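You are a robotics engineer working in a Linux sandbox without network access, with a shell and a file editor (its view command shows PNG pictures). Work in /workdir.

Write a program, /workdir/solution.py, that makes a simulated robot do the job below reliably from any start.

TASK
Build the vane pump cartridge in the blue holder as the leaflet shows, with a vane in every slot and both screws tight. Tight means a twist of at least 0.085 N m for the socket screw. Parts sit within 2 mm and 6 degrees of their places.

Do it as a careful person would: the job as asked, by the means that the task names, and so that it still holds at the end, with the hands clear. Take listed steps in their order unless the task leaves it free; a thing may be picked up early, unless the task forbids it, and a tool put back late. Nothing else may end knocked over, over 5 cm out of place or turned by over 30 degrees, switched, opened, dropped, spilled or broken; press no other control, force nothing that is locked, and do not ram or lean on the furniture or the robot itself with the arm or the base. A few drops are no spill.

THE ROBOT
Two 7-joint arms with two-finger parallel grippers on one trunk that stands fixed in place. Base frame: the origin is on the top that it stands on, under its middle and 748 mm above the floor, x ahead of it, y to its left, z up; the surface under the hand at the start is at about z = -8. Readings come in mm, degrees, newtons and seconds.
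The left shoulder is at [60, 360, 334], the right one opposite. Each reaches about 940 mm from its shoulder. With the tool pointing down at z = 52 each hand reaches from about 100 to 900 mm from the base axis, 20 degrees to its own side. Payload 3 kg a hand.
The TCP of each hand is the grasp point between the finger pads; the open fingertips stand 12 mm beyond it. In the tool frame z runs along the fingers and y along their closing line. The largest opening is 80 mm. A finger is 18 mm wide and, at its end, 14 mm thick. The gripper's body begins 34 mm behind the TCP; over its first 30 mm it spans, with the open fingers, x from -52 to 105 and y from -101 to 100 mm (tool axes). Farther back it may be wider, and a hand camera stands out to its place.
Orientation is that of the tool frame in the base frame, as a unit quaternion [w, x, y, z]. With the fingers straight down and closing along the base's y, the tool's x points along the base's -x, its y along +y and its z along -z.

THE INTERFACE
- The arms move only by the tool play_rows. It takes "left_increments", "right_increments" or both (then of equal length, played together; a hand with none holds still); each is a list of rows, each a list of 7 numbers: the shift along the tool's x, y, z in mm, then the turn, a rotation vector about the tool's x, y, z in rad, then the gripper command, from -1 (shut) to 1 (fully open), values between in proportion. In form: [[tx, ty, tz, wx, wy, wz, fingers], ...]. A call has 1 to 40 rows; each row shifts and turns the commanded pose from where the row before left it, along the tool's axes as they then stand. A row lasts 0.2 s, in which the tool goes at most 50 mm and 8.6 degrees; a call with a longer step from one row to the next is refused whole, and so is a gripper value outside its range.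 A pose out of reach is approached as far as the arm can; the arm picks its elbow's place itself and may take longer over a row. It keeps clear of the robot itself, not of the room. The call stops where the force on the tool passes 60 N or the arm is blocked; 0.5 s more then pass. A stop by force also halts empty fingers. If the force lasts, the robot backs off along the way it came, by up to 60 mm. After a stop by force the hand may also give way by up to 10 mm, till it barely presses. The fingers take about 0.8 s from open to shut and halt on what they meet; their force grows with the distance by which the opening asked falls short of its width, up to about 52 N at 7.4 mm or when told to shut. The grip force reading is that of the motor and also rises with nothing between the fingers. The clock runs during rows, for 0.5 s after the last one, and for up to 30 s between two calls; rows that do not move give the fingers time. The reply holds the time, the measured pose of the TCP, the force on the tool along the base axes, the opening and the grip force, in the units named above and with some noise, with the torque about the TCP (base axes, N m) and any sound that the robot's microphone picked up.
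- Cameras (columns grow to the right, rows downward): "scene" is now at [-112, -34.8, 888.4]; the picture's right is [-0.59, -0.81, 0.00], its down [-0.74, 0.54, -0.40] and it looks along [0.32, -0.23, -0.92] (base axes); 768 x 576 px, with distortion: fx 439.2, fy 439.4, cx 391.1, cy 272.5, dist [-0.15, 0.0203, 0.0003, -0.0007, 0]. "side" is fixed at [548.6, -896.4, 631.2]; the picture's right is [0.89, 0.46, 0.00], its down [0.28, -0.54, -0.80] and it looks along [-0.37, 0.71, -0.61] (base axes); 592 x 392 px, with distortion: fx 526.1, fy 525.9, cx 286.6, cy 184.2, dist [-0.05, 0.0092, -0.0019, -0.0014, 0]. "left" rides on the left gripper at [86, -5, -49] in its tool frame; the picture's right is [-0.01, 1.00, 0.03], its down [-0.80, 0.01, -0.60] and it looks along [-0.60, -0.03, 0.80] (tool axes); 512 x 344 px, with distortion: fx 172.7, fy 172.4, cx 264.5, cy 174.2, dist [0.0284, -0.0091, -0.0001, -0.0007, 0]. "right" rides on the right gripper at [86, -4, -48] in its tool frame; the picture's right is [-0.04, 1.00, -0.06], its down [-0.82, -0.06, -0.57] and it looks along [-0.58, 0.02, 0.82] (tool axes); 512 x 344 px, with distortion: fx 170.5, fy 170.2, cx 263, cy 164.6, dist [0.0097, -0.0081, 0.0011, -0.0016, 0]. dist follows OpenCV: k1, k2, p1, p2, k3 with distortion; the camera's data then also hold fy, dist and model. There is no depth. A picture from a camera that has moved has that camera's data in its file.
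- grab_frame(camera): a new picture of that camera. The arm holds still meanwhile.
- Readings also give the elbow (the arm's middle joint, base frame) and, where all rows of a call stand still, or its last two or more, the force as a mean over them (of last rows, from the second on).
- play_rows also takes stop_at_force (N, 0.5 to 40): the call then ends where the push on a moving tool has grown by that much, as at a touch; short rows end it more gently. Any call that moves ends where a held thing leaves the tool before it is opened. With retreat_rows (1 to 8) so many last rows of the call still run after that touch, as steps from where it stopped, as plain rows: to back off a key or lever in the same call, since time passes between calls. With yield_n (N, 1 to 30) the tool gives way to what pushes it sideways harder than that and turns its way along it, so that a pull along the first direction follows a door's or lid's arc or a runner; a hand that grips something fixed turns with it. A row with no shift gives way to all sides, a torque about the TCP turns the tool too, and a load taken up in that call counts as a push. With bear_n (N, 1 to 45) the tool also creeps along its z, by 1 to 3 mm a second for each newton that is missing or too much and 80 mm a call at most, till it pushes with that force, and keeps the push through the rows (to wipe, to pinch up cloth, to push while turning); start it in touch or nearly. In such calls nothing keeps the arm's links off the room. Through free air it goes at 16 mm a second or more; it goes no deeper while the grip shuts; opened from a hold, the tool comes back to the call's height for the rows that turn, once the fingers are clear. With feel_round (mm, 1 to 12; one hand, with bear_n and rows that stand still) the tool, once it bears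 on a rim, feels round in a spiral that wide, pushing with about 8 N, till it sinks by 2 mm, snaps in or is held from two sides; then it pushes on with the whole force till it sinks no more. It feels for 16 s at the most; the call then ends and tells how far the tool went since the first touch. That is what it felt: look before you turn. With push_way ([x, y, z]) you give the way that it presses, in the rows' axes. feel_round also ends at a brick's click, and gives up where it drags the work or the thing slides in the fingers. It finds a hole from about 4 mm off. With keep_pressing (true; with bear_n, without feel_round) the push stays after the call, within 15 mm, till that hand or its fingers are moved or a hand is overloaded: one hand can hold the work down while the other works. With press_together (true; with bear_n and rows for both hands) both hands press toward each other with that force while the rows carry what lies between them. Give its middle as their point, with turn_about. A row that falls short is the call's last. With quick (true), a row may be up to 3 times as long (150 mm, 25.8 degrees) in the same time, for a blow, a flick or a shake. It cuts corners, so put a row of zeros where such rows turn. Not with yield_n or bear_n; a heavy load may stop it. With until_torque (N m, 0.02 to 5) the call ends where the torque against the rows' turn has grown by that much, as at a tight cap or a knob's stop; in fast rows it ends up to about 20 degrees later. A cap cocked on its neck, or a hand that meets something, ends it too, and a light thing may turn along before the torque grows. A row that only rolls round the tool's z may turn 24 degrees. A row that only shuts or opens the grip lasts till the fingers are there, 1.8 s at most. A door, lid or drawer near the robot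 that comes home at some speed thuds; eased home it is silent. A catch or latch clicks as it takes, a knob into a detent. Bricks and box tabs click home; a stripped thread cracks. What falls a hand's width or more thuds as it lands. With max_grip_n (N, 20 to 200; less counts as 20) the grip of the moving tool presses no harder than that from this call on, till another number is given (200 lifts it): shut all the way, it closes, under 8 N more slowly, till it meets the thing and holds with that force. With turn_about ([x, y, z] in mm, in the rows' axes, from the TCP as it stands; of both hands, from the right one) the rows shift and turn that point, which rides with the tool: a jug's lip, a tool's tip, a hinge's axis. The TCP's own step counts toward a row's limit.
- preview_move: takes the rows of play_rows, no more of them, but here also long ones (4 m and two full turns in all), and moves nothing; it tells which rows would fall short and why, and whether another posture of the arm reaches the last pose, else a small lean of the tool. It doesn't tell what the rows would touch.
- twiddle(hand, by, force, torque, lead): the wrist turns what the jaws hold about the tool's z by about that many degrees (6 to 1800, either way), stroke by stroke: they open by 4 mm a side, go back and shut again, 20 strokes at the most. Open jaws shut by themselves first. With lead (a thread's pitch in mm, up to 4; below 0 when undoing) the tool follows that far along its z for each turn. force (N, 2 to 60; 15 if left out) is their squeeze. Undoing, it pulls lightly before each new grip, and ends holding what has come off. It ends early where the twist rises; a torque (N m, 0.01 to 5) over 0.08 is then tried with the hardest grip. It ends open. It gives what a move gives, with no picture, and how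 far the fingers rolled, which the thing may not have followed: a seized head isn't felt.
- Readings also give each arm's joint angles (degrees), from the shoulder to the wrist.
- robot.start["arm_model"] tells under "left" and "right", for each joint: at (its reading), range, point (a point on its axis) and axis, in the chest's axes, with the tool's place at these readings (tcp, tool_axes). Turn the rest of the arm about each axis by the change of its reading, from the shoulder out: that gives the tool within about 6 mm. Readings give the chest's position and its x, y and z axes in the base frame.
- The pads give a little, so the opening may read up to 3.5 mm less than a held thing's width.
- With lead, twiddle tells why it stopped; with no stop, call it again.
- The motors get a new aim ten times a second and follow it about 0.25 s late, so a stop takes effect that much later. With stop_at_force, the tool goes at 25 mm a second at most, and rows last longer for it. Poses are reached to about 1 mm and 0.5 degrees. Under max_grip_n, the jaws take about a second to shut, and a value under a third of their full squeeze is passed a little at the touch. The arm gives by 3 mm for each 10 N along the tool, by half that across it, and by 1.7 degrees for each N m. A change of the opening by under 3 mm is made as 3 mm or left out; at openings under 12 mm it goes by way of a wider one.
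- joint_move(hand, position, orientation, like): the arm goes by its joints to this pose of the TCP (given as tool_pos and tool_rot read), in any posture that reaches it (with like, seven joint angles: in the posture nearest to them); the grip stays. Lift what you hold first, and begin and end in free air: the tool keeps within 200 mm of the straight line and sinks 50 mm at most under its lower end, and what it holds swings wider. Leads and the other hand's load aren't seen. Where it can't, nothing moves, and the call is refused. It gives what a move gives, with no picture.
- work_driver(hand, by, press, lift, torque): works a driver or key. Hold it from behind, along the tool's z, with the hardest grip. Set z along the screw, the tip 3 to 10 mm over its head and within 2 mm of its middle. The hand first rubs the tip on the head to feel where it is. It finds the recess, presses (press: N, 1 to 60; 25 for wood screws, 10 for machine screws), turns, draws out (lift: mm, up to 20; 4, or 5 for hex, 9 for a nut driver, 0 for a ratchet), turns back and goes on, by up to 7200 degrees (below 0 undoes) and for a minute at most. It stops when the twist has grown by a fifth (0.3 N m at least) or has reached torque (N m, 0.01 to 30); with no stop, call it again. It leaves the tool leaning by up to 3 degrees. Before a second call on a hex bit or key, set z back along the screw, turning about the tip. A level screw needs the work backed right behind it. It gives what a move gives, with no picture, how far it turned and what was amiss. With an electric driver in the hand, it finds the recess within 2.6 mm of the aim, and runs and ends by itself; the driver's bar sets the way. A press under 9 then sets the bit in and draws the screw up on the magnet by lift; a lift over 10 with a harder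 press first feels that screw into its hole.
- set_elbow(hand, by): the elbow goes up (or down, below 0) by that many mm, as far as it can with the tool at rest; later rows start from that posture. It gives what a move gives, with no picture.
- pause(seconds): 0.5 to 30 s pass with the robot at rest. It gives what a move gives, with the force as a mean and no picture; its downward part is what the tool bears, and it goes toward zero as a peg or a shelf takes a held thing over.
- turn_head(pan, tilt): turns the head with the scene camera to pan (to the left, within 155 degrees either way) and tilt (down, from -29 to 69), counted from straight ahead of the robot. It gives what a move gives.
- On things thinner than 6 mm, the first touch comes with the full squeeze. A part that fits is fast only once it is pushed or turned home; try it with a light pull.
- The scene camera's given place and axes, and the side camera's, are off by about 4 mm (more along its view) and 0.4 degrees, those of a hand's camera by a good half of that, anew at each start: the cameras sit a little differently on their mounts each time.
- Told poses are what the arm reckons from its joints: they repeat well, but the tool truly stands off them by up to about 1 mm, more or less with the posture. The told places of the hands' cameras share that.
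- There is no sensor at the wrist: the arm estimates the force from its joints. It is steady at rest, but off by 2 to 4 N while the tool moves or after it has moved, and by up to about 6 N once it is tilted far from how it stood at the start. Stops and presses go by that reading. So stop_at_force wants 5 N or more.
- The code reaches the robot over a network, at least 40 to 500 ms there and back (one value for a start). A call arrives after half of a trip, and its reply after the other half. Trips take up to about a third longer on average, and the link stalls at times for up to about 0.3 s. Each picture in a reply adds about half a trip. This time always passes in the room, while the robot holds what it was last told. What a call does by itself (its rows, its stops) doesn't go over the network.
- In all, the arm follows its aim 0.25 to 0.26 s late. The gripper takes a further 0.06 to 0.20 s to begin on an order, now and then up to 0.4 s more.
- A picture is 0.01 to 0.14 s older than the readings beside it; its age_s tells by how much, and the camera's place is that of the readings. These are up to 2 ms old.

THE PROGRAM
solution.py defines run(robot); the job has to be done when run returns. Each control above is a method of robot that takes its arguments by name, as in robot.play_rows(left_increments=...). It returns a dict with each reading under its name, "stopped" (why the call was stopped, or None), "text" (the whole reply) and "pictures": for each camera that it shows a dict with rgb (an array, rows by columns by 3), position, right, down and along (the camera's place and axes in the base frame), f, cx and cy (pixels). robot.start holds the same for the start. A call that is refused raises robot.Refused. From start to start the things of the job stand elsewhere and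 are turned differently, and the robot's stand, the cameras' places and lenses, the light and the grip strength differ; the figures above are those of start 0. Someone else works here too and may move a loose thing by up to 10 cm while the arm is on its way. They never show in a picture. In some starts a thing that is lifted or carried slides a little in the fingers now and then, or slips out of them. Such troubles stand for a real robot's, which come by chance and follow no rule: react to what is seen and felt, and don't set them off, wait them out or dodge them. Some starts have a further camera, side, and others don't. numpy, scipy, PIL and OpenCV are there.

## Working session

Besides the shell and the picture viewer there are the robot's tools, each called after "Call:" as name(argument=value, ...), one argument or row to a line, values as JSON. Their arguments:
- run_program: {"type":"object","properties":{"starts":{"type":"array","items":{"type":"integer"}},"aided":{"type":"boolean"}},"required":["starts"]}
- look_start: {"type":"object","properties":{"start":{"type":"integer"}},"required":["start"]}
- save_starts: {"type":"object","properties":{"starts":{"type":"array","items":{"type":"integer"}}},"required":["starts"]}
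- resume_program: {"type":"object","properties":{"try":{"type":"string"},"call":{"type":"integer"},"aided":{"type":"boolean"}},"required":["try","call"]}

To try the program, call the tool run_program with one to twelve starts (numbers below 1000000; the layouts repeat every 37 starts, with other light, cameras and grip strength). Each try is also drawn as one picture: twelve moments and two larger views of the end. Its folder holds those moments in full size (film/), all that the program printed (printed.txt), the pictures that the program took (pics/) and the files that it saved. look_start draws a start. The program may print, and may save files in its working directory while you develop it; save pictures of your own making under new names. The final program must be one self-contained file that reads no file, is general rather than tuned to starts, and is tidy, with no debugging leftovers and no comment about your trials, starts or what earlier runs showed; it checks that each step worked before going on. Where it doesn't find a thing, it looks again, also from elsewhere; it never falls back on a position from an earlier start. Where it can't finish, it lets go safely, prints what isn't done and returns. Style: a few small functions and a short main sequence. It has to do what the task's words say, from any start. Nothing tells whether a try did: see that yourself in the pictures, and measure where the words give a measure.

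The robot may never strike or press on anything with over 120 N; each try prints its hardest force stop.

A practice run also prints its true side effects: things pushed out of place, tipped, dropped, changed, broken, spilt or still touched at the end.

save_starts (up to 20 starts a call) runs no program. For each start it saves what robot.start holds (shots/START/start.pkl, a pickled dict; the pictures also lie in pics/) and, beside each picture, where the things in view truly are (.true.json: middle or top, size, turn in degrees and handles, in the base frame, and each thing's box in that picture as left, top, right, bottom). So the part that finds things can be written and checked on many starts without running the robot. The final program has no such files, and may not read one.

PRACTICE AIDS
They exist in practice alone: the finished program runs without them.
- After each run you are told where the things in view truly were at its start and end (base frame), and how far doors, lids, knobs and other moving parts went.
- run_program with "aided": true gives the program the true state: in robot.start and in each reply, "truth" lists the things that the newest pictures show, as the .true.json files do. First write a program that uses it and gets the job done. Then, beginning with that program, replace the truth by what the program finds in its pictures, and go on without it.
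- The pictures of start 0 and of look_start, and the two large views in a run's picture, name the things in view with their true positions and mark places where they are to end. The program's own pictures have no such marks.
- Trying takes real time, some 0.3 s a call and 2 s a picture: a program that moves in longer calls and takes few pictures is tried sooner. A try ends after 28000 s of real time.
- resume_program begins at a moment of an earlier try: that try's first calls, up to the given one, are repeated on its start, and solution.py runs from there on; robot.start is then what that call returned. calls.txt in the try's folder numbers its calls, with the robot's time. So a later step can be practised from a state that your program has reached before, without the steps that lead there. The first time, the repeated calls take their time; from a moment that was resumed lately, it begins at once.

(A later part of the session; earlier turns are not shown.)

```bash
cd /workdir && ls -la . src dev runs && cat src/a_vision.py
```

```text
.:
total 44
drwxr-xr-x  9 agent agent 4096 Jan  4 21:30 .
drwxr-xr-x 22 root  root  4096 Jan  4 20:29 ..
drwxr-xr-x  2 agent agent 4096 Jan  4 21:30 dev
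drwxr-xr-x  2 agent agent 4096 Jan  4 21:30 out
drwxr-xr-x  2 agent agent 4096 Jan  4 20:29 pics
drwxr-xr-x  8 agent agent 4096 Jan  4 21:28 runs
drwxr-xr-x 39 agent agent 4096 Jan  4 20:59 shots
-rw-r--r--  1 agent agent 3345 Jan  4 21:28 solution.py
drwxr-xr-x  2 agent agent 4096 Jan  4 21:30 src
drwxr-xr-x  3 agent agent 4096 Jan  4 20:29 start0

dev:
total 60
drwxr-xr-x 2 agent agent 4096 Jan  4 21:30 .
drwxr-xr-x 9 agent agent 4096 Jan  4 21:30 ..
-rw-r--r-- 1 agent agent 1880 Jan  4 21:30 c1.py
-rw-r--r-- 1 agent agent  676 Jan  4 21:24 cal8.pkl
-rw-r--r-- 1 agent agent  407 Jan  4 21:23 cal8R.pkl
-rw-r--r-- 1 agent agent 4752 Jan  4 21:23 efit.py
-rw-r--r-- 1 agent agent 1298 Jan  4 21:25 kin.py
-rw-r--r-- 1 agent agent 2867 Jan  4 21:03 lib0.py
-rw-r--r-- 1 agent agent  668 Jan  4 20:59 mont.py
-rw-r--r-- 1 agent agent  629 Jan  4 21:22 t1.py
-rw-r--r-- 1 agent agent  885 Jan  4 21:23 t2.py
-rw-r--r-- 1 agent agent 2565 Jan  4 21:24 t3.py
-rw-r--r-- 1 agent agent 1220 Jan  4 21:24 t4.py
-rw-r--r-- 1 agent agent  784 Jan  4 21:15 vis.py

runs:
total 32
drwxr-xr-x 8 agent agent 4096 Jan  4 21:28 .
drwxr-xr-x 9 agent agent 4096 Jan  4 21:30 ..
drwxr-xr-x 3 agent agent 4096 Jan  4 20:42 002_start1
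drwxr-xr-x 4 agent agent 4096 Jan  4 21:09 004_start0
drwxr-xr-x 4 agent agent 4096 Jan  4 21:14 005_start8
drwxr-xr-x 4 agent agent 4096 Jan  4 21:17 006_start8
drwxr-xr-x 4 agent agent 4096 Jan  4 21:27 007_start0
drwxr-xr-x 4 agent agent 4096 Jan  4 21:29 008_start21

src:
total 24
drwxr-xr-x 2 agent agent  4096 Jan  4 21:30 .
drwxr-xr-x 9 agent agent  4096 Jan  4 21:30 ..
-rw-r--r-- 1 agent agent 12733 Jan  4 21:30 a_vision.py
"""Builds the vane pump cartridge in the blue holder.

Units are mm, degrees and newtons. A pose is a 4x4 matrix in the base frame. A thing's frame lies in the middle of
its foot. A hand's frame lies in its TCP, with z up the wrist and x away from its camera.
"""
from itertools import product

import cv2
import numpy as np
from scipy import fft, ndimage, optimize
from scipy.spatial.transform import Rotation


class Trouble(Exception):
    """A step did not work."""


# ---------------------------------------------------------------- poses

def frame(x=0.0, y=0.0, z=0.0, yaw=0.0, pitch=0.0, roll=0.0):
    pose = np.eye(4)
    pose[:3, :3] = Rotation.from_euler("ZYX", [yaw, pitch, roll], degrees=True).as_matrix()
    pose[:3, 3] = x, y, z
    return pose


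def numbers(pose):
    """The six arguments of frame() that give this pose."""
    return np.r_[pose[:3, 3], Rotation.from_matrix(pose[:3, :3]).as_euler("ZYX", degrees=True)]


def carry(pose, points):
    return np.asarray(points, float) @ pose[:3, :3].T + pose[:3, 3]


def raised(pose, height):
    return frame(z=height) @ pose


def wrap(angle, period=360.0):
    return (angle + period / 2) % period - period / 2


def polar(radius, angle):
    return np.stack([radius * np.cos(np.radians(angle)), radius * np.sin(np.radians(angle))], -1)


def unit(vectors):
    return vectors / np.linalg.norm(vectors, axis=-1, keepdims=True)


inverse, length = np.linalg.inv, np.linalg.norm


# ---------------------------------------------------------------- how the things look

# An outline's inside differs from its outside in a picture layer (0 brightness, 1 red minus blue), with a sign.
LIGHT, DARK, EITHER, WARM, BLUE = (0, 1), (0, -1), (0, 0), (1, 1), (1, -1)


def outline(corners, look, top, foot=None, spacing=2.0):
    """Edge points along a line that has the inside on its left. With a foot, they are the silhouette of a wall.

    Columns: x, y, outward normal (2), foot, top, layer, sign.
    """
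    rows = []
    for a, b in zip(np.array(corners[:-1], float), np.array(corners[1:], float)):
        count = max(1, round(length(b - a) / spacing))
        dx, dy = unit(b - a)
        rows += [[*(a + (b - a) * (i + 1) / (count + 1)), dy, -dx, foot or top, top, *look] for i in range(count)]
    return np.array(rows)


def circle(radius, centre=(0, 0)):
    return polar(radius, np.linspace(0, 360, 11 + int(2 * radius))) + centre


def oblong(width, depth, centre=(0, 0)):
    return np.array([[-1, -1], [1, -1], [1, 1], [-1, 1], [-1, -1]]) * [width / 2, depth / 2] + centre


def turned(corners, angle):
    return np.array(corners) @ frame(yaw=angle)[:2, :2].T


SCREW_HOLES, DOWEL_HOLES = polar(24.7, np.array([0, 180])), polar(25.35, np.array([43, 223]))
SLOT_ANGLES = 22.5 + 45 * np.arange(8)
VANE_SEATS = [(x, y) for y in (-18, 18) for x in (-54, -18, 18, 54)]
DOWEL_SEATS, SCREW_SEATS, KEY_SEAT = (-71, -37), (-3, 31), 76


def bolt_holes(z):
    return [outline(circle(radius, centre), DARK, z)
            for radius, centres in ((3.15, SCREW_HOLES), (2.65, DOWEL_HOLES)) for centre in centres]


def ports(z):
    sweep = np.linspace(-19, 19, 6)
    return [outline(polar(radius, middle + way * sweep), DARK, z)
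            for middle in (45, 135, 225, 315) for radius, way in ((16.5, 1), (13.2, -1))]


EDGES = {name: np.vstack(parts) for name, parts in {
    "holder": [outline(oblong(124, 96), BLUE, 10, 2, 3), outline(circle(31.65), DARK, 15.8),
               outline(circle(37.75), LIGHT, 15.8)[::2]],
    "vane block": [outline(oblong(140, 66), LIGHT, 14, spacing=3),
                   *[outline(oblong(4, 10.8, seat), DARK, 27, 14, 3) for seat in VANE_SEATS]],
    "pin block": [outline(oblong(186, 50), LIGHT, 27)],
    "port plate": [outline(circle(30), WARM, 13.3, 1.5), outline(circle(7), DARK, 13), *bolt_holes(13), *ports(13)],
    "pressure plate": [outline(circle(30), WARM, 11.2, 1.5), outline(circle(7), DARK, 25), *bolt_holes(10.9)],
    "cam ring": [outline(circle(30), EITHER, 23.2), outline(circle(21) * [0.929, 1.062], DARK, 23),
                 *bolt_holes(23.2)],
    "rotor": [outline(oblong(9.55, 9.55), DARK, 23),
              *[outline(turned([(18, 1.9), (8.3, 1.9), (8.3, -1.9), (18, -1.9)], a), DARK, 23.2) for a in SLOT_ANGLES],
              *[outline(polar(18.2, a + np.linspace(9, 36, 4)), EITHER, 23.2) for a in SLOT_ANGLES]],
}.items()}

# The turn after which the edges repeat, and a warm and a less warm spot that tell the two half turns apart.
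PERIODS = dict.fromkeys(EDGES, 180) | {"rotor": 90}
MARKS = {"holder": [(0, 29.4, 18), (0, -29.4, 18)], "port plate": [(0, -28.3, 13.5), (0, 28.3, 13.5)],
         "pin block": [(KEY_SEAT, 0, 82), (-KEY_SEAT, 0, 82)]}

LEAFLET_UP = np.array([0, 0.335, 0.632])  # from the sheet's foot to its top, in sheet widths


# ---------------------------------------------------------------- vision

class View:
    """A picture with its camera. The camera's frame has x to the right, y down and z along the view."""

    def __init__(self, picture):
        self.camera = np.eye(4)
        self.camera[:3] = np.transpose([picture[key] for key in ("right", "down", "along", "position")])
        self.focal = np.array([picture["f"], picture.get("fy", picture["f"])])
        self.middle = np.array([picture["cx"], picture["cy"]])
        self.distortion = picture.get("dist", np.zeros(5))
        rgb = picture["rgb"].astype(np.float32)
        self.size = np.array(rgb.shape[1::-1])
        plain = np.ptp(rgb, axis=2) < 0.3 * rgb.max(2)
        rgb /= np.median(rgb[plain], axis=0)
        self.layers = np.array([rgb.mean(2), rgb[..., 0] - rgb[..., 2]])

    def project(self, points, camera=None):
        local = carry(inverse(self.camera if camera is None else camera), points)
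        x, y = np.moveaxis(np.clip(local[..., :2] / np.maximum(local[..., 2:], 1), -2.2, 2.2), -1, 0)
        k1, k2, p1, p2, k3 = self.distortion
        r2 = x * x + y * y
        gain = 1 + r2 * (k1 + r2 * (k2 + r2 * k3))
        bent = [x * gain + 2 * p1 * x * y + p2 * (r2 + 2 * x * x), y * gain + 2 * p2 * x * y + p1 * (r2 + 2 * y * y)]
        return np.stack(bent, -1) * self.focal + self.middle

    def shows(self, pixels):
        return ((pixels > 3) & (pixels < self.size - 4)).all(-1)


def sample(image, pixels):
    return ndimage.map_coordinates(image, [pixels[..., 1], pixels[..., 0]], order=1, mode="nearest")


def sweep(view, name, centre, half, step, allowed=None):
    """Tries every place and turn of a thing within `half` of a point on its support. Gives score and pose."""
    edges = EDGES[name]
    level = np.median(edges[:, 5])
    edges = edges[(edges[:, 4] < level + 7) & (edges[:, 5] > level - 7)]
    size = fft.next_fast_len(int(2 * (half + abs(edges[:, :2]).max()) / step))
    offsets = (np.arange(size) - size // 2) * step
    grid = np.stack(np.meshgrid(offsets, offsets, [level], indexing="ij"), -1)[:, :, 0] + centre
    pixels = view.project(grid)
    slopes = []
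    for layer in view.layers:
        flat = sample(layer, pixels)
        slope = ndimage.gaussian_filter(flat, 0.9, (1, 0)) + 1j * ndimage.gaussian_filter(flat, 0.9, (0, 1))
        slopes.append((view.shows(pixels) * slope / (abs(slope) + 0.04)).astype(np.complex64))
    spectra = fft.fft2([*slopes, slopes[0] ** 2 / (abs(slopes[0]) + 1e-6)])
    inside = (abs(grid - centre)[..., :2] <= half).all(-1) & (True if allowed is None else allowed(grid))
    kinds, signs = np.where(edges[:, 7] == 0, 2, edges[:, 6]).astype(int), edges[:, 7]
    best = 0.0, frame(*centre)
    for yaw in np.arange(0, PERIODS[name], np.degrees(1.3 * step / abs(edges[:, :2]).max())):
        cells = np.round(turned(edges[:, :2], yaw) / step).astype(int)
        normals = turned(edges[:, 2:4], yaw) @ [1, 1j]
        kernel = np.zeros_like(spectra)
        np.add.at(kernel, (kinds, *cells.T), np.where(signs == 0, normals ** 2, -signs * normals))
        scores = inside * fft.ifft2((spectra * fft.fft2(kernel).conj()).sum(0)).real / len(edges)
        if scores.max() > best[0]:
            best = scores.max(), frame(*grid.reshape(-1, 3)[scores.argmax(), :2], centre[2], yaw)
    return best


def right_way_round(view, name, pose):
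    if name not in MARKS:
        return pose
    warm, other = sample(ndimage.gaussian_filter(view.layers[1], 1), view.project(carry(pose, MARKS[name])))
    return pose if warm > other else pose @ frame(yaw=180)


def match_edges(view, camera, edges, pose, reach):
    """Looks across each edge point, `reach` pixels to each side. Gives points, normals, pixels found, weights."""
    eye = carry(inverse(pose), camera[:3, 3])
    facing = ((eye[:2] - edges[:, :2]) * edges[:, 2:4]).sum(1) > 0
    points = np.c_[edges[:, :2], np.where(facing, edges[:, 4], edges[:, 5])]
    pixels = view.project(carry(pose, points), camera)
    along = unit(view.project(carry(pose, points + 0.1 * edges[:, [3, 2, 2]] * [-1, 1, 0]), camera) - pixels + 1e-9)
    normals = along[:, ::-1] * [-1, 1]
    steps = np.arange(-reach - 2, reach + 2.01, 0.125)
    across = pixels[:, None] + steps[:, None] * normals[:, None]
    profiles = [sum(sample(layer, across + shift * along[:, None]) for shift in (-0.8, 0, 0.8)) / 3
                for layer in view.layers]
    fall = -8 * ndimage.gaussian_filter1d(np.where(edges[:, 6:7], *profiles[::-1]), 4, order=1, mode="nearest")
    fall = np.where(edges[:, 7:] == 0, abs(fall), fall * edges[:, 7:])
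    peaks = (fall == ndimage.maximum_filter1d(fall, 3)) * (abs(steps) <= reach) * np.maximum(fall, 0)
    best = (peaks * np.exp(-0.5 * (steps / reach) ** 2)).argmax(1)
    strength = peaks[np.arange(len(best)), best] * view.shows(pixels)
    return points, normals, pixels + steps[best, None] * normals, strength / (strength + 0.04)


def fit(views, edges, pose, free=(0, 1, 3), reaches=(4, 2, 1.5), mount=False):
    """Fits the `free` numbers of a pose to the pictures, and with `mount` a correction of the camera too.

    Gives the pose, the correction, and how well the edges in view were found (0 to 1).
    """
    kinds = (edges[:, 6] * 3 + edges[:, 7] + 1).astype(int)  # blur lets each kind of outline swell by its own amount
    chosen = [*free, *(range(6, 12) if mount else ()), *(12 + np.unique(kinds))]
    stiffness = np.repeat([0.01, 0.01, 0.1, 1.0, 1.0, 1.0], 3)
    state = np.zeros(18)

    def misses(values):
        state[chosen] = values
        thing, correction = pose @ frame(*state[:6]), frame(*state[6:12])
        return np.concatenate([stiffness * state] + [
            weights * (((view.project(carry(thing, points), view.camera @ correction) - found) * normals).sum(1)
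                       + state[12 + kinds])
            for view, (points, normals, found, weights) in zip(views, matches)])

    for reach in reaches:
        matches = [match_edges(view, view.camera @ frame(*state[6:12]), edges, pose @ frame(*state[:6]), reach)
                   for view in views]
        state[chosen] = optimize.least_squares(misses, state[chosen], loss="soft_l1", f_scale=reach / 8).x
    support = np.concatenate([weights[view.shows(found)] for view, (_, _, found, weights) in zip(views, matches)])
    return pose @ frame(*state[:6]), frame(*state[6:12]), support.sum() / max(len(support), 0.4 * len(edges))


def find_leaflet(view, table):
    """Matches the sheet's pattern of drawings. Gives the pose of the middle of its foot, and its width."""
    u, v = np.mgrid[-0.56:0.57:0.04, -0.06:1.1:0.055].reshape(2, -1)
    drawings = [(-0.36, 0.755, 1), (-0.243, 0.165, 1), (0.24, 0.15, 1), (-0.36, 0.43, 0.6),
                *product((-0.12, 0.12, 0.36), (0.43, 0.72), (0.55,))]
    ink = sum(dark * np.exp(-((u - a) ** 2 / 0.01 + (v - b) ** 2 / 0.012) ** 2) for a, b, dark in drawings)
    pattern = np.where((abs(u) < 0.5) & (abs(v - 0.5) < 0.5), 1 - ink, 0.6)
    sheet = np.outer(u, [1, 0, 0]) + np.outer(v, LEAFLET_UP)
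    image = ndimage.gaussian_filter(view.layers[0], 2.5)

    def mismatch(trials):
        x, y, yaw, width = trials[..., None]
        flat = x + 1j * y + width * (sheet[:, :2] @ [1, 1j]) * np.exp(1j * np.radians(yaw))
        seen = sample(image, view.project(np.stack([flat.real, flat.imag, table + width * sheet[:, 2]], -1)))
        return -unit(seen - seen.mean(-1, keepdims=True) + 1e-9) @ unit(pattern - pattern.mean())

    for seed in range(6):
        best = optimize.differential_evolution(mismatch, [(250, 750), (-400, 400), (-135, 0), (370, 460)], "rand1bin",
                                               popsize=40, maxiter=150, tol=1e-3, seed=seed, polish=False,
                                               vectorized=True, updating="deferred")
        if best.fun < -0.65:
            return frame(*best.x[:2], table, best.x[2]), best.x[3]
    return None
```

```bash
cd /workdir && cat dev/lib0.py dev/c1.py dev/kin.py dev/vis.py dev/mont.py; cat solution.py | tail -60
```

```text
import numpy as np, cv2, pickle, time
from scipy.spatial.transform import Rotation as Rot

def qmat(q): return Rot.from_quat([q[1],q[2],q[3],q[0]]).as_matrix()
def mquat(M):
    q=Rot.from_matrix(M).as_quat(); return [float(q[3]),float(q[0]),float(q[1]),float(q[2])]
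def rz(a): return Rot.from_euler('z',a,degrees=True).as_matrix()
def ry(a): return Rot.from_euler('y',a,degrees=True).as_matrix()
DOWN=np.diag([-1.,1,-1])
def down(yaw): return rz(yaw)@DOWN
def K(p): return np.array([[p['f'],0,p['cx']],[0,p.get('fy',p['f']),p['cy']],[0,0,1.]])
def rays(p,uv):
    uv=np.asarray(uv,float).reshape(-1,1,2)
    n=cv2.undistortPoints(uv,K(p),np.asarray(p['dist'],float)).reshape(-1,2)
    return np.c_[n,np.ones(len(n))]@np.array([p['right'],p['down'],p['along']])
def on_plane(p,uv,z):
    r=rays(p,uv); o=np.asarray(p['position'])
    return o+r*((z-o[2])/r[:,2])[:,None]
def project(p,X):
    X=np.asarray(X,float)
    c=(X-p['position'])@np.array([p['right'],p['down'],p['along']]).T
    x,y=c[...,0]/c[...,2],c[...,1]/c[...,2]
    k1,k2,p1,p2,k3=p['dist']; r2=x*x+y*y
    g=1+k1*r2+k2*r2*r2+k3*r2**3
    return np.stack([p['f']*(x*g+2*p1*x*y+p2*(r2+2*x*x))+p['cx'],p['fy']*(y*g+p1*(r2+2*y*y)+2*p2*x*y)+p['cy']],-1)
class Arm:
    def __init__(s,robot,name):
        s.r=robot;s.n=name;s.take(robot.start);s.g=1.;s.p=s.mp.copy();s.R=s.mR.copy()
    def take(s,r):
        s.last=r;s.mp=np.array(r[s.n+'_tool_pos']);s.mR=qmat(r[s.n+'_tool_rot']);return r
    def rows(s,p,R,step=45,astep=8):
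        p=np.array(p,float);rv=Rot.from_matrix(s.R.T@R).as_rotvec()
        n=int(max(1,np.ceil(np.linalg.norm(p-s.p)/step),np.ceil(np.degrees(np.linalg.norm(rv))/astep)))
        out=[];Rc=s.R
        for i in range(n):
            out.append([*map(float,Rc.T@(p-s.p)/n),*map(float,rv/n),float(s.g)]);Rc=Rc@Rot.from_rotvec(rv/n).as_matrix()
        return out
    def play(s,rows,**k): return s.take(s.r.play_rows(**{s.n+'_increments':rows},**k))
    def go(s,p,R=None,g=None,step=45,still=0,**k):
        R=s.R if R is None else R
        if g is not None:s.g=g
        rows=s.rows(p,R,step)+[[0,0,0,0,0,0,float(s.g)]]*still
        for i in range(0,len(rows),40): r=s.play(rows[i:i+40],**k)
        s.p=np.array(p,float);s.R=R
        print(s.n,'go',s.p.round(1),'err',(s.mp-s.p).round(2),np.degrees(Rot.from_matrix(s.mR@R.T).as_rotvec()).round(2),r['stopped'],r[s.n+'_force'],r[s.n+'_joint angles'],r['clock'],list(r['pictures']))
        return r
    def jm(s,p,R,**k):
        r=s.take(s.r.joint_move(hand=s.n,position=[float(x) for x in p],orientation=mquat(R),**k));s.p=np.array(p,float);s.R=R
        print(s.n,'jm',s.p.round(1),'err',(s.mp-s.p).round(2),r['stopped'],r[s.n+'_joint angles'],r['clock'])
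        return r
    def shot(s,name,cam=None):
        r=s.r.grab_frame(camera=cam or s.n);pickle.dump(r,open(name+'.pkl','wb'));return r['pictures'][cam or s.n]
import sys,json,pickle,time;sys.path[:0]=['/workdir/src','/workdir/dev']
from a_vision import *
from mont import mont
TN={'port plate':'notched port plate','pressure plate':'hubbed pressure plate','cam ring':'cam ring','rotor':'slotted rotor'}
ims=[]
for s in map(int,sys.argv[1:]):
    p=pickle.load(open(f'/workdir/shots/{s}/start.pkl','rb'))['pictures']['scene'];v=View(p);T=json.load(open(f'/workdir/shots/{s}/all.json'))
    t0=time.time();lf=find_leaflet(v,-5);t1=time.time()
    o=f'{s:2d} '+(f'leaf {numbers(lf[0])[[0,1,3]].round()} {lf[1]:.0f}' if lf else 'NOLEAF')
    for a in T:
        if a['name']=='leaflet' and lf: o+=f" (true {carry(frame(*a['centre'],a['yaw']),[0,-a['size'][1]/2,0])[:2].round()} {a['yaw']} {a['size'][0]})"
    found={}
    def allowed(g):
        ok=np.ones(g.shape[:2],bool)
        if lf:
            l=carry(inverse(lf[0]),g);ok&=(l[...,1]<0)|(abs(l[...,0])>lf[1]/2+.25*l[...,1])
        for n,P in found.items():
            l=carry(inverse(P),g);ok&=(abs(l[...,:2])>abs(EDGES[n][:,:2]).max(0)+5).any(-1)
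        return ok
    for n in EDGES:
        sc,P=sweep(v,n,np.array([250,-60,-5.]),460,2,allowed);found[n]=P
        if n in TN: c=[a for a in T if a['name']==TN[n]][0];e=length(P[:2,3]-c['centre'][:2]);o+=f" | {n[:4]} {sc:.2f} {'BAD' if e>15 else ''}{e:.0f} {wrap(numbers(P)[3]-c['yaw'],PERIODS[n]):.0f}"
        else:
            if n!='holder':
                e=length(P[:2,3]-np.mean([a['centre'] for a in T if a['name'][:4] in (('vane',) if n[0]=='v' else ('sock',))],0)[:2]);o+=f" | {n[:4]} {sc:.2f} {'BAD' if e>40 else ''}"
                if n[0]=='p':o+=f'{numbers(right_way_round(v,n,P))[3]:.0f}'
            else:o+=f" | hold {sc:.2f} {numbers(right_way_round(v,n,P))[[0,1,3]].round()}"
    pickle.dump((lf,found),open(f'/workdir/shots/{s}/coarse.pkl','wb'))
    print(o,f'{t1-t0:.0f}+{time.time()-t1:.0f}s',flush=True)
from lib0 import *
from scipy.optimize import least_squares
def rot(a,t):
    K=np.array([[0,-a[2],a[1]],[a[2],0,-a[0]],[-a[1],a[0],0]]);return np.eye(3)+np.sin(t)*K+(1-np.cos(t))*K@K
def fk(m,q):
    R=np.eye(3);t=np.array([0,0,334.]);pts=[]
    for a,p,d in zip(m['axis'],np.array(m['point']),np.radians(np.array(q)-m['at'])):
        pts.append(R@p+t);M=rot(a,d);t=t+R@(p-M@p);R=R@M
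    return R@m['tcp']+t,R@np.array(m['tool_axes']).T,np.array(pts)
if __name__=='__main__':
    m=pickle.load(open('../shots/0/start.pkl','rb'))['arm_model']['right'];lo,hi=np.array(m['range']).T
    for r in (160,200,250,300,400):
      for z in (20,90,150):
        q=np.array([0,10,0,160,0,15,0.]);print(r,z,end=': ')
        for phi in (180,150,120,90,60,30,0):
            if phi==180:q=np.array([0,10,0,160,180,-15,0.])
            W=np.array([60+r-88*np.cos(np.radians(phi)),-360+88*np.sin(np.radians(phi)),z+207])
            def res(q):
                p,R,pts=fk(m,q);return np.r_[p-[60+r,-360,z],200*(R-DOWN).ravel(),(pts[4]-W)*.3]
            s=least_squares(res,q,max_nfev=60)
            if s.cost<1:
                q=s.x;mg=np.minimum(q-lo,hi-q)[:6];e=fk(m,q)[2][3]
                print(f'{phi}:[{mg.min():.0f}j{mg.argmin()+1} q5={q[4]:.0f} q7={q[6]:.0f} ez{e[2]:.0f}]',end=' ')
        print()
import sys;sys.path.insert(0,'/workdir/dev')
from lib0 import *
from mont import mont
def P(n): return list(pickle.load(open(n+'.pkl','rb'))['pictures'].values())[0]
def rect(p,c,half=35,ppm=8,yaw=0,grid=5,gain=1.0):
    t=(np.arange(int(2*half*ppm))+.5)/ppm-half
    X=np.stack([*np.meshgrid(t,-t),np.zeros((len(t),len(t)))],-1)@rz(yaw).T+np.array(c,float)
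    im=cv2.remap(p['rgb'][...,::-1].copy(),project(p,X).astype(np.float32),None,cv2.INTER_CUBIC)
    im=np.clip(im*gain,0,255).astype(np.uint8)
    if grid:
        for a in np.arange(-100,101,grid):
            for b in np.arange(-100,101,grid):
                u,v=int((a+half)*ppm),int((b+half)*ppm)
                if 0<u<len(t) and 0<v<len(t): im[v-1:v+1,u-1:u+1]=(0,0,255) if a==0 or b==0 else (0,255,255)
    return im
import cv2,numpy as np,sys
def mont(fs,cols,out,scale=1.0):
    ims=[cv2.imread(f) if isinstance(f,str) else f for f in fs]
    ims=[cv2.resize(i,None,fx=scale,fy=scale,interpolation=cv2.INTER_AREA if scale<1 else cv2.INTER_CUBIC) for i in ims]
    h=max(i.shape[0] for i in ims);w=max(i.shape[1] for i in ims)
    rows=(len(ims)+cols-1)//cols
    M=np.zeros((rows*h,cols*w,3),np.uint8)
    for k,i in enumerate(ims):
        if i.ndim==2:i=cv2.cvtColor(i,cv2.COLOR_GRAY2BGR)
        M[k//cols*h:k//cols*h+i.shape[0],k%cols*w:k%cols*w+i.shape[1]]=i
    cv2.imwrite(out,M)
if __name__=='__main__':
    mont(sys.argv[4:],int(sys.argv[2]),sys.argv[1],float(sys.argv[3]))

def qmat(q): return Rot.from_quat([q[1],q[2],q[3],q[0]]).as_matrix()
def mquat(M):
    q=Rot.from_matrix(M).as_quat(); return [float(q[3]),float(q[0]),float(q[1]),float(q[2])]
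def rz(a): return Rot.from_euler('z',a,degrees=True).as_matrix()
def ry(a): return Rot.from_euler('y',a,degrees=True).as_matrix()
DOWN=np.diag([-1.,1,-1])
def down(yaw): return rz(yaw)@DOWN
def K(p): return np.array([[p['f'],0,p['cx']],[0,p.get('fy',p['f']),p['cy']],[0,0,1.]])
def rays(p,uv):
    uv=np.asarray(uv,float).reshape(-1,1,2)
    n=cv2.undistortPoints(uv,K(p),np.asarray(p['dist'],float)).reshape(-1,2)
    return np.c_[n,np.ones(len(n))]@np.array([p['right'],p['down'],p['along']])
def on_plane(p,uv,z):
    r=rays(p,uv); o=np.asarray(p['position'])
    return o+r*((z-o[2])/r[:,2])[:,None]
def project(p,X):
    X=np.asarray(X,float)
    c=(X-p['position'])@np.array([p['right'],p['down'],p['along']]).T
    x,y=c[...,0]/c[...,2],c[...,1]/c[...,2]
    k1,k2,p1,p2,k3=p['dist']; r2=x*x+y*y
    g=1+k1*r2+k2*r2*r2+k3*r2**3
    return np.stack([p['f']*(x*g+2*p1*x*y+p2*(r2+2*x*x))+p['cx'],p['fy']*(y*g+p1*(r2+2*y*y)+2*p2*x*y)+p['cy']],-1)
class Arm:
    def __init__(s,robot,name):
        s.r=robot;s.n=name;s.take(robot.start);s.g=1.;s.p=s.mp.copy();s.R=s.mR.copy()
    def take(s,r):
        s.last=r;s.mp=np.array(r[s.n+'_tool_pos']);s.mR=qmat(r[s.n+'_tool_rot']);return r
    def rows(s,p,R,step=45,astep=8):
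        p=np.array(p,float);rv=Rot.from_matrix(s.R.T@R).as_rotvec()
        n=int(max(1,np.ceil(np.linalg.norm(p-s.p)/step),np.ceil(np.degrees(np.linalg.norm(rv))/astep)))
        out=[];Rc=s.R
        for i in range(n):
            out.append([*map(float,Rc.T@(p-s.p)/n),*map(float,rv/n),float(s.g)]);Rc=Rc@Rot.from_rotvec(rv/n).as_matrix()
        return out
    def play(s,rows,**k): return s.take(s.r.play_rows(**{s.n+'_increments':rows},**k))
    def go(s,p,R=None,g=None,step=45,still=0,**k):
        R=s.R if R is None else R
        if g is not None:s.g=g
        rows=s.rows(p,R,step)+[[0,0,0,0,0,0,float(s.g)]]*still
        for i in range(0,len(rows),40): r=s.play(rows[i:i+40],**k)
        s.p=np.array(p,float);s.R=R
        print(s.n,'go',s.p.round(1),'err',(s.mp-s.p).round(2),np.degrees(Rot.from_matrix(s.mR@R.T).as_rotvec()).round(2),r['stopped'],r[s.n+'_force'],r[s.n+'_joint angles'],r['clock'],list(r['pictures']))
        return r
    def jm(s,p,R,**k):
        r=s.take(s.r.joint_move(hand=s.n,position=[float(x) for x in p],orientation=mquat(R),**k));s.p=np.array(p,float);s.R=R
        print(s.n,'jm',s.p.round(1),'err',(s.mp-s.p).round(2),r['stopped'],r[s.n+'_joint angles'],r['clock'])
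        return r
    def shot(s,name,cam=None):
        r=s.r.grab_frame(camera=cam or s.n);pickle.dump(r,open(name+'.pkl','wb'));return r['pictures'][cam or s.n]

def run(robot):
    L=Arm(robot,'left');A=Arm(robot,'right')
    L.go(L.p+[0,0,100]);L.go([330,330,620])
    A.go([400,-250,300])
    R=rz(-90)@ry(-55)@DOWN
    L.go([400,-40,330],R)
    L.shot('h0');A.go(A.p,down(90));L.shot('h1');A.go(A.p,down(180));L.shot('h2')
    A.go([400,-250,300],down(0));A.go([400,-250,360]);A.go([400,-160,360],down(90));L.shot('h3');A.go(A.p,g=-.9,still=5);L.shot('h4')
    A.go([400,-190,360]);A.go(A.p,down(0));A.go(A.p,g=1,still=5);L.shot('h5')
```

```bash
cd /workdir && python3 - <<'E'
s=open('src/a_vision.py').read()
s=s.replace('''(370, 460)], "rand1bin",
                                               popsize=40, maxiter=150, tol=1e-3, seed=seed, polish=False,
                                               vectorized=True, updating="deferred")''','''(370, 460)],
                                               strategy="rand1bin", popsize=40, maxiter=150, tol=1e-3, seed=seed,
                                               polish=False, vectorized=True, updating="deferred")''')
open('src/a_vision.py','w').write(s)
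E
export OMP_NUM_THREADS=1 OPENBLAS_NUM_THREADS=1; (timeout 500 python3 dev/c1.py $(seq 0 18) > out/c1a.txt 2>&1 &  timeout 500 python3 dev/c1.py $(seq 19 36) > out/c1b.txt 2>&1; wait); tail -n 20 out/c1a.txt out/c1b.txt | cut -c1-230
```

```text
==> out/c1a.txt <==
 0 leaf [453. -58. -50.] 425 | hold 0.41 [ 276. -218.  -50.] | vane 0.56  | pin  0.77 -45 | port 0.78 3 0 | pres 0.57 4 -4 | cam  0.56 3 -2 | roto 0.62 3 -0 2+4s
 1 NOLEAF | hold 0.48 [ 334. -160.  -84.] | vane 0.55  | pin  0.66 -103 | port 0.74 4 1 | pres 0.71 4 1 | cam  0.53 3 1 | roto 0.57 3 45 7+4s
 2 leaf [424. 132. -84.] 400 | hold 0.46 [304. -34. -86.] | vane 0.73  | pin  0.68 BAD-177 | port 0.69 BAD17 -0 | pres 0.70 BAD16 0 | cam  0.48 14 0 | roto 0.58 14 -1 1+4s
 3 leaf [410.  86. -32.] 453 | hold 0.48 [ 238. -106.  -45.] | vane 0.76  | pin  0.78 -44 | port 0.76 8 -2 | pres 0.78 14 1 | cam  0.60 10 -2 | roto 0.67 13 0 1+4s
 4 leaf [473.  57. -78.] 444 (true [459.  50.] -77.0 442.0) | hold 0.43 [230.   4. -84.] | vane 0.77  | pin  0.75 -119 | port 0.72 11 0 | pres 0.67 8 -3 | cam  0.52 7 1 | roto 0.50 5 5 1+4s
 5 leaf [437.  44. -43.] 445 | hold 0.39 [ 302. -142.  -43.] | vane 0.65  | pin  0.72 -26 | port 0.68 5 1 | pres 0.73 7 -0 | cam  0.46 9 1 | roto 0.57 9 45 1+4s
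 6 NOLEAF | hold 0.48 [298.  16. -84.] | vane 0.77  | pin  0.76 -53 | port 0.73 5 1 | pres 0.75 4 -3 | cam  0.55 5 1 | roto 0.70 3 1 6+4s
 7 leaf [430.  68. -43.] 386 | hold 0.43 [ 332. -174.  -38.] | vane 0.66  | pin  0.77 -21 | port 0.74 8 2 | pres 0.77 8 -0 | cam  0.62 7 -0 | roto 0.62 7 0 1+4s
 8 leaf [491.  12. -90.] 408 | hold 0.52 [272.  26. -91.] | vane 0.81  | pin  0.81 -45 | port 0.66 5 -2 | pres 0.73 4 -1 | cam  0.49 4 3 | roto 0.46 6 44 1+3s
 9 NOLEAF | hold 0.48 [ 320. -198.  -38.] | vane 0.70  | pin  0.79 -34 | port 0.71 4 -1 | pres 0.72 2 2 | cam  0.65 3 -2 | roto 0.73 2 -2 7+4s
10 leaf [ 444.   88. -102.] 383 (true [445.  91.] -102.0 389.0) | hold 0.41 [284. -56. -94.] | vane 0.78  | pin  0.68 -105 | port 0.74 4 1 | pres 0.72 3 -0 | cam  0.51 4 -2 | roto 0.59 6 1 1+4s
11 leaf [432.  62. -44.] 406 | hold 0.49 [ 270. -138.  -45.] | vane 0.70  | pin  0.81 -33 | port 0.69 BAD252 -8 | pres 0.66 BAD250 9 | cam  0.53 1 -1 | roto 0.70 3 1 1+3s
12 leaf [401. 110. -42.] 388 | hold 0.45 [ 322. -150.  -38.] | vane 0.65  | pin  0.73 -65 | port 0.79 10 1 | pres 0.76 10 -1 | cam  0.61 8 -1 | roto 0.61 9 -2 1+4s
13 leaf [552.   8. -86.] 407 | hold 0.47 [306. -12. -91.] | vane 0.68  | pin  0.60 -103 | port 0.71 4 -1 | pres 0.68 4 -2 | cam  0.54 5 -1 | roto 0.74 5 -44 1+4s
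14 leaf [436.  40. -46.] 431 | hold 0.43 [ 234. -134.  -50.] | vane 0.68  | pin  0.76 -31 | port 0.63 7 -2 | pres 0.62 8 -2 | cam  0.50 7 -1 | roto 0.53 6 40 1+4s
15 leaf [396. 112. -43.] 440 | hold 0.53 [ 324. -158.  -41.] | vane 0.61  | pin  0.81 -42 | port 0.79 11 2 | pres 0.82 11 -1 | cam  0.54 14 -2 | roto 0.65 13 -2 1+4s
16 leaf [539. -20. -80.] 405 | hold 0.53 [316. -48. -84.] | vane 0.81  | pin  0.72 -92 | port 0.66 5 2 | pres 0.73 6 3 | cam  0.65 6 -0 | roto 0.72 4 -1 1+4s
17 leaf [428.  73. -44.] 435 | hold 0.57 [208. -50. -48.] | vane 0.80  | pin  0.77 -71 | port 0.79 8 -1 | pres 0.76 8 -0 | cam  0.64 7 -0 | roto 0.71 6 -42 1+4s
18 leaf [ 532. -169.  -89.] 395 | hold 0.50 [ 286. -126.  -86.] | vane 0.73  | pin  0.71 BAD3 | port 0.72 9 2 | pres 0.62 7 2 | cam  0.58 7 0 | roto 0.60 8 -1 1+4s

==> out/c1b.txt <==
19 leaf [559. -14. -77.] 453 | hold 0.48 [308.  22. -86.] | vane 0.83  | pin  0.71 -110 | port 0.67 2 -1 | pres 0.75 2 1 | cam  0.57 3 -1 | roto 0.74 3 1 1+4s
20 leaf [ 468. -145.  -85.] 397 | hold 0.40 [268. -76. -94.] | vane 0.69  | pin  0.64 -90 | port 0.74 0 2 | pres 0.70 2 0 | cam  0.56 1 -2 | roto 0.66 1 45 1+4s
21 leaf [550. -41. -80.] 390 (true [548. -34.] -80.0 393.0) | hold 0.51 [282. -52. -84.] | vane 0.78  | pin  0.71 BAD6 | port 0.75 9 -2 | pres 0.63 10 2 | cam  0.48 9 2 | roto 0.75 10 -43 1+4s
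22 leaf [ 466. -183.  -83.] 445 | hold 0.51 [ 234. -186.  -84.] | vane 0.41  | pin  0.69 -114 | port 0.76 7 -2 | pres 0.71 8 -1 | cam  0.59 8 -0 | roto 0.68 8 -44 1+4s
23 leaf [489.  21. -86.] 394 | hold 0.45 [254.   8. -94.] | vane 0.70  | pin  0.58 -108 | port 0.53 4 -0 | pres 0.61 6 -1 | cam  0.50 2 1 | roto 0.51 2 1 1+4s
24 leaf [429.  27. -58.] 442 | hold 0.49 [ 302. -176.  -50.] | vane 0.69  | pin  0.75 -52 | port 0.76 8 -1 | pres 0.76 7 -1 | cam  0.59 7 -1 | roto 0.72 8 -2 1+4s
25 leaf [506.  60. -93.] 385 (true [509.  58.] -92.0 391.0) | hold 0.55 [272. -34. -89.] | vane 0.83  | pin  0.81 -58 | port 0.75 3 2 | pres 0.75 4 -1 | cam  0.57 4 -3 | roto 0.64 3 1 1+4s
26 leaf [539.  91. -85.] 455 | hold 0.45 [304. -32. -84.] | vane 0.79  | pin  0.76 -73 | port 0.74 8 -2 | pres 0.69 10 2 | cam  0.52 9 -0 | roto 0.43 9 -45 1+4s
27 leaf [354.  80. -56.] 436 | hold 0.42 [ 310. -204.  -38.] | vane 0.62  | pin  0.69 -52 | port 0.79 11 1 | pres 0.72 11 -2 | cam  0.59 11 0 | roto 0.63 13 1 1+4s
28 leaf [ 474. -200.  -97.] 423 (true [ 462. -202.] -98.0 422.0) | hold 0.43 [ 268. -156.  -96.] | vane 0.79  | pin  0.76 -58 | port 0.63 7 -0 | pres 0.65 8 2 | cam  0.61 6 -1 | roto 0.71 6 -42 1+4s
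29 NOLEAF | hold 0.46 [ 268. -164.  -50.] | vane 0.69  | pin  0.78 -45 | port 0.79 4 2 | pres 0.79 6 0 | cam  0.61 4 -1 | roto 0.74 3 -1 6+4s
30 leaf [ 478. -155.  -89.] 385 | hold 0.54 [228. -76. -89.] | vane 0.82  | pin  0.71 -110 | port 0.70 5 2 | pres 0.77 4 2 | cam  0.50 4 -2 | roto 0.62 4 -44 1+4s
31 leaf [ 524.   62. -100.] 397 | hold 0.44 [278. -50. -91.] | vane 0.77  | pin  0.77 -79 | port 0.58 1 2 | pres 0.69 2 0 | cam  0.54 1 2 | roto 0.60 1 -1 1+4s
32 leaf [450.   1. -41.] 429 | hold 0.42 [ 294. -178.  -43.] | vane 0.47  | pin  0.77 -65 | port 0.75 2 2 | pres 0.68 2 -2 | cam  0.52 3 2 | roto 0.70 3 -5 1+3s
33 leaf [358.  54. -52.] 439 (true [355.  44.] -51.0 439.0) | hold 0.40 [ 238. -172.  -43.] | vane 0.66  | pin  0.74 -39 | port 0.64 7 -0 | pres 0.65 6 2 | cam  0.50 5 -2 | roto 0.44 6 39 1+4s
34 leaf [335.  92. -26.] 383 | hold 0.39 [ 322. -190.  -38.] | vane 0.65  | pin  0.73 -7 | port 0.50 BAD151 -21 | pres 0.32 BAD134 21 | cam  0.56 10 0 | roto 0.66 9 2 1+3s
35 leaf [560.  76. -89.] 432 | hold 0.43 [316.  -6. -89.] | vane 0.75  | pin  0.75 -73 | port 0.71 4 2 | pres 0.66 3 -1 | cam  0.51 2 -2 | roto 0.39 4 42 1+4s
36 leaf [ 515. -111.  -84.] 420 | hold 0.47 [272. -30. -96.] | vane 0.74  | pin  0.69 -89 | port 0.67 4 -1 | pres 0.74 4 1 | cam  0.56 4 -1 | roto 0.67 4 45 1+3s
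```

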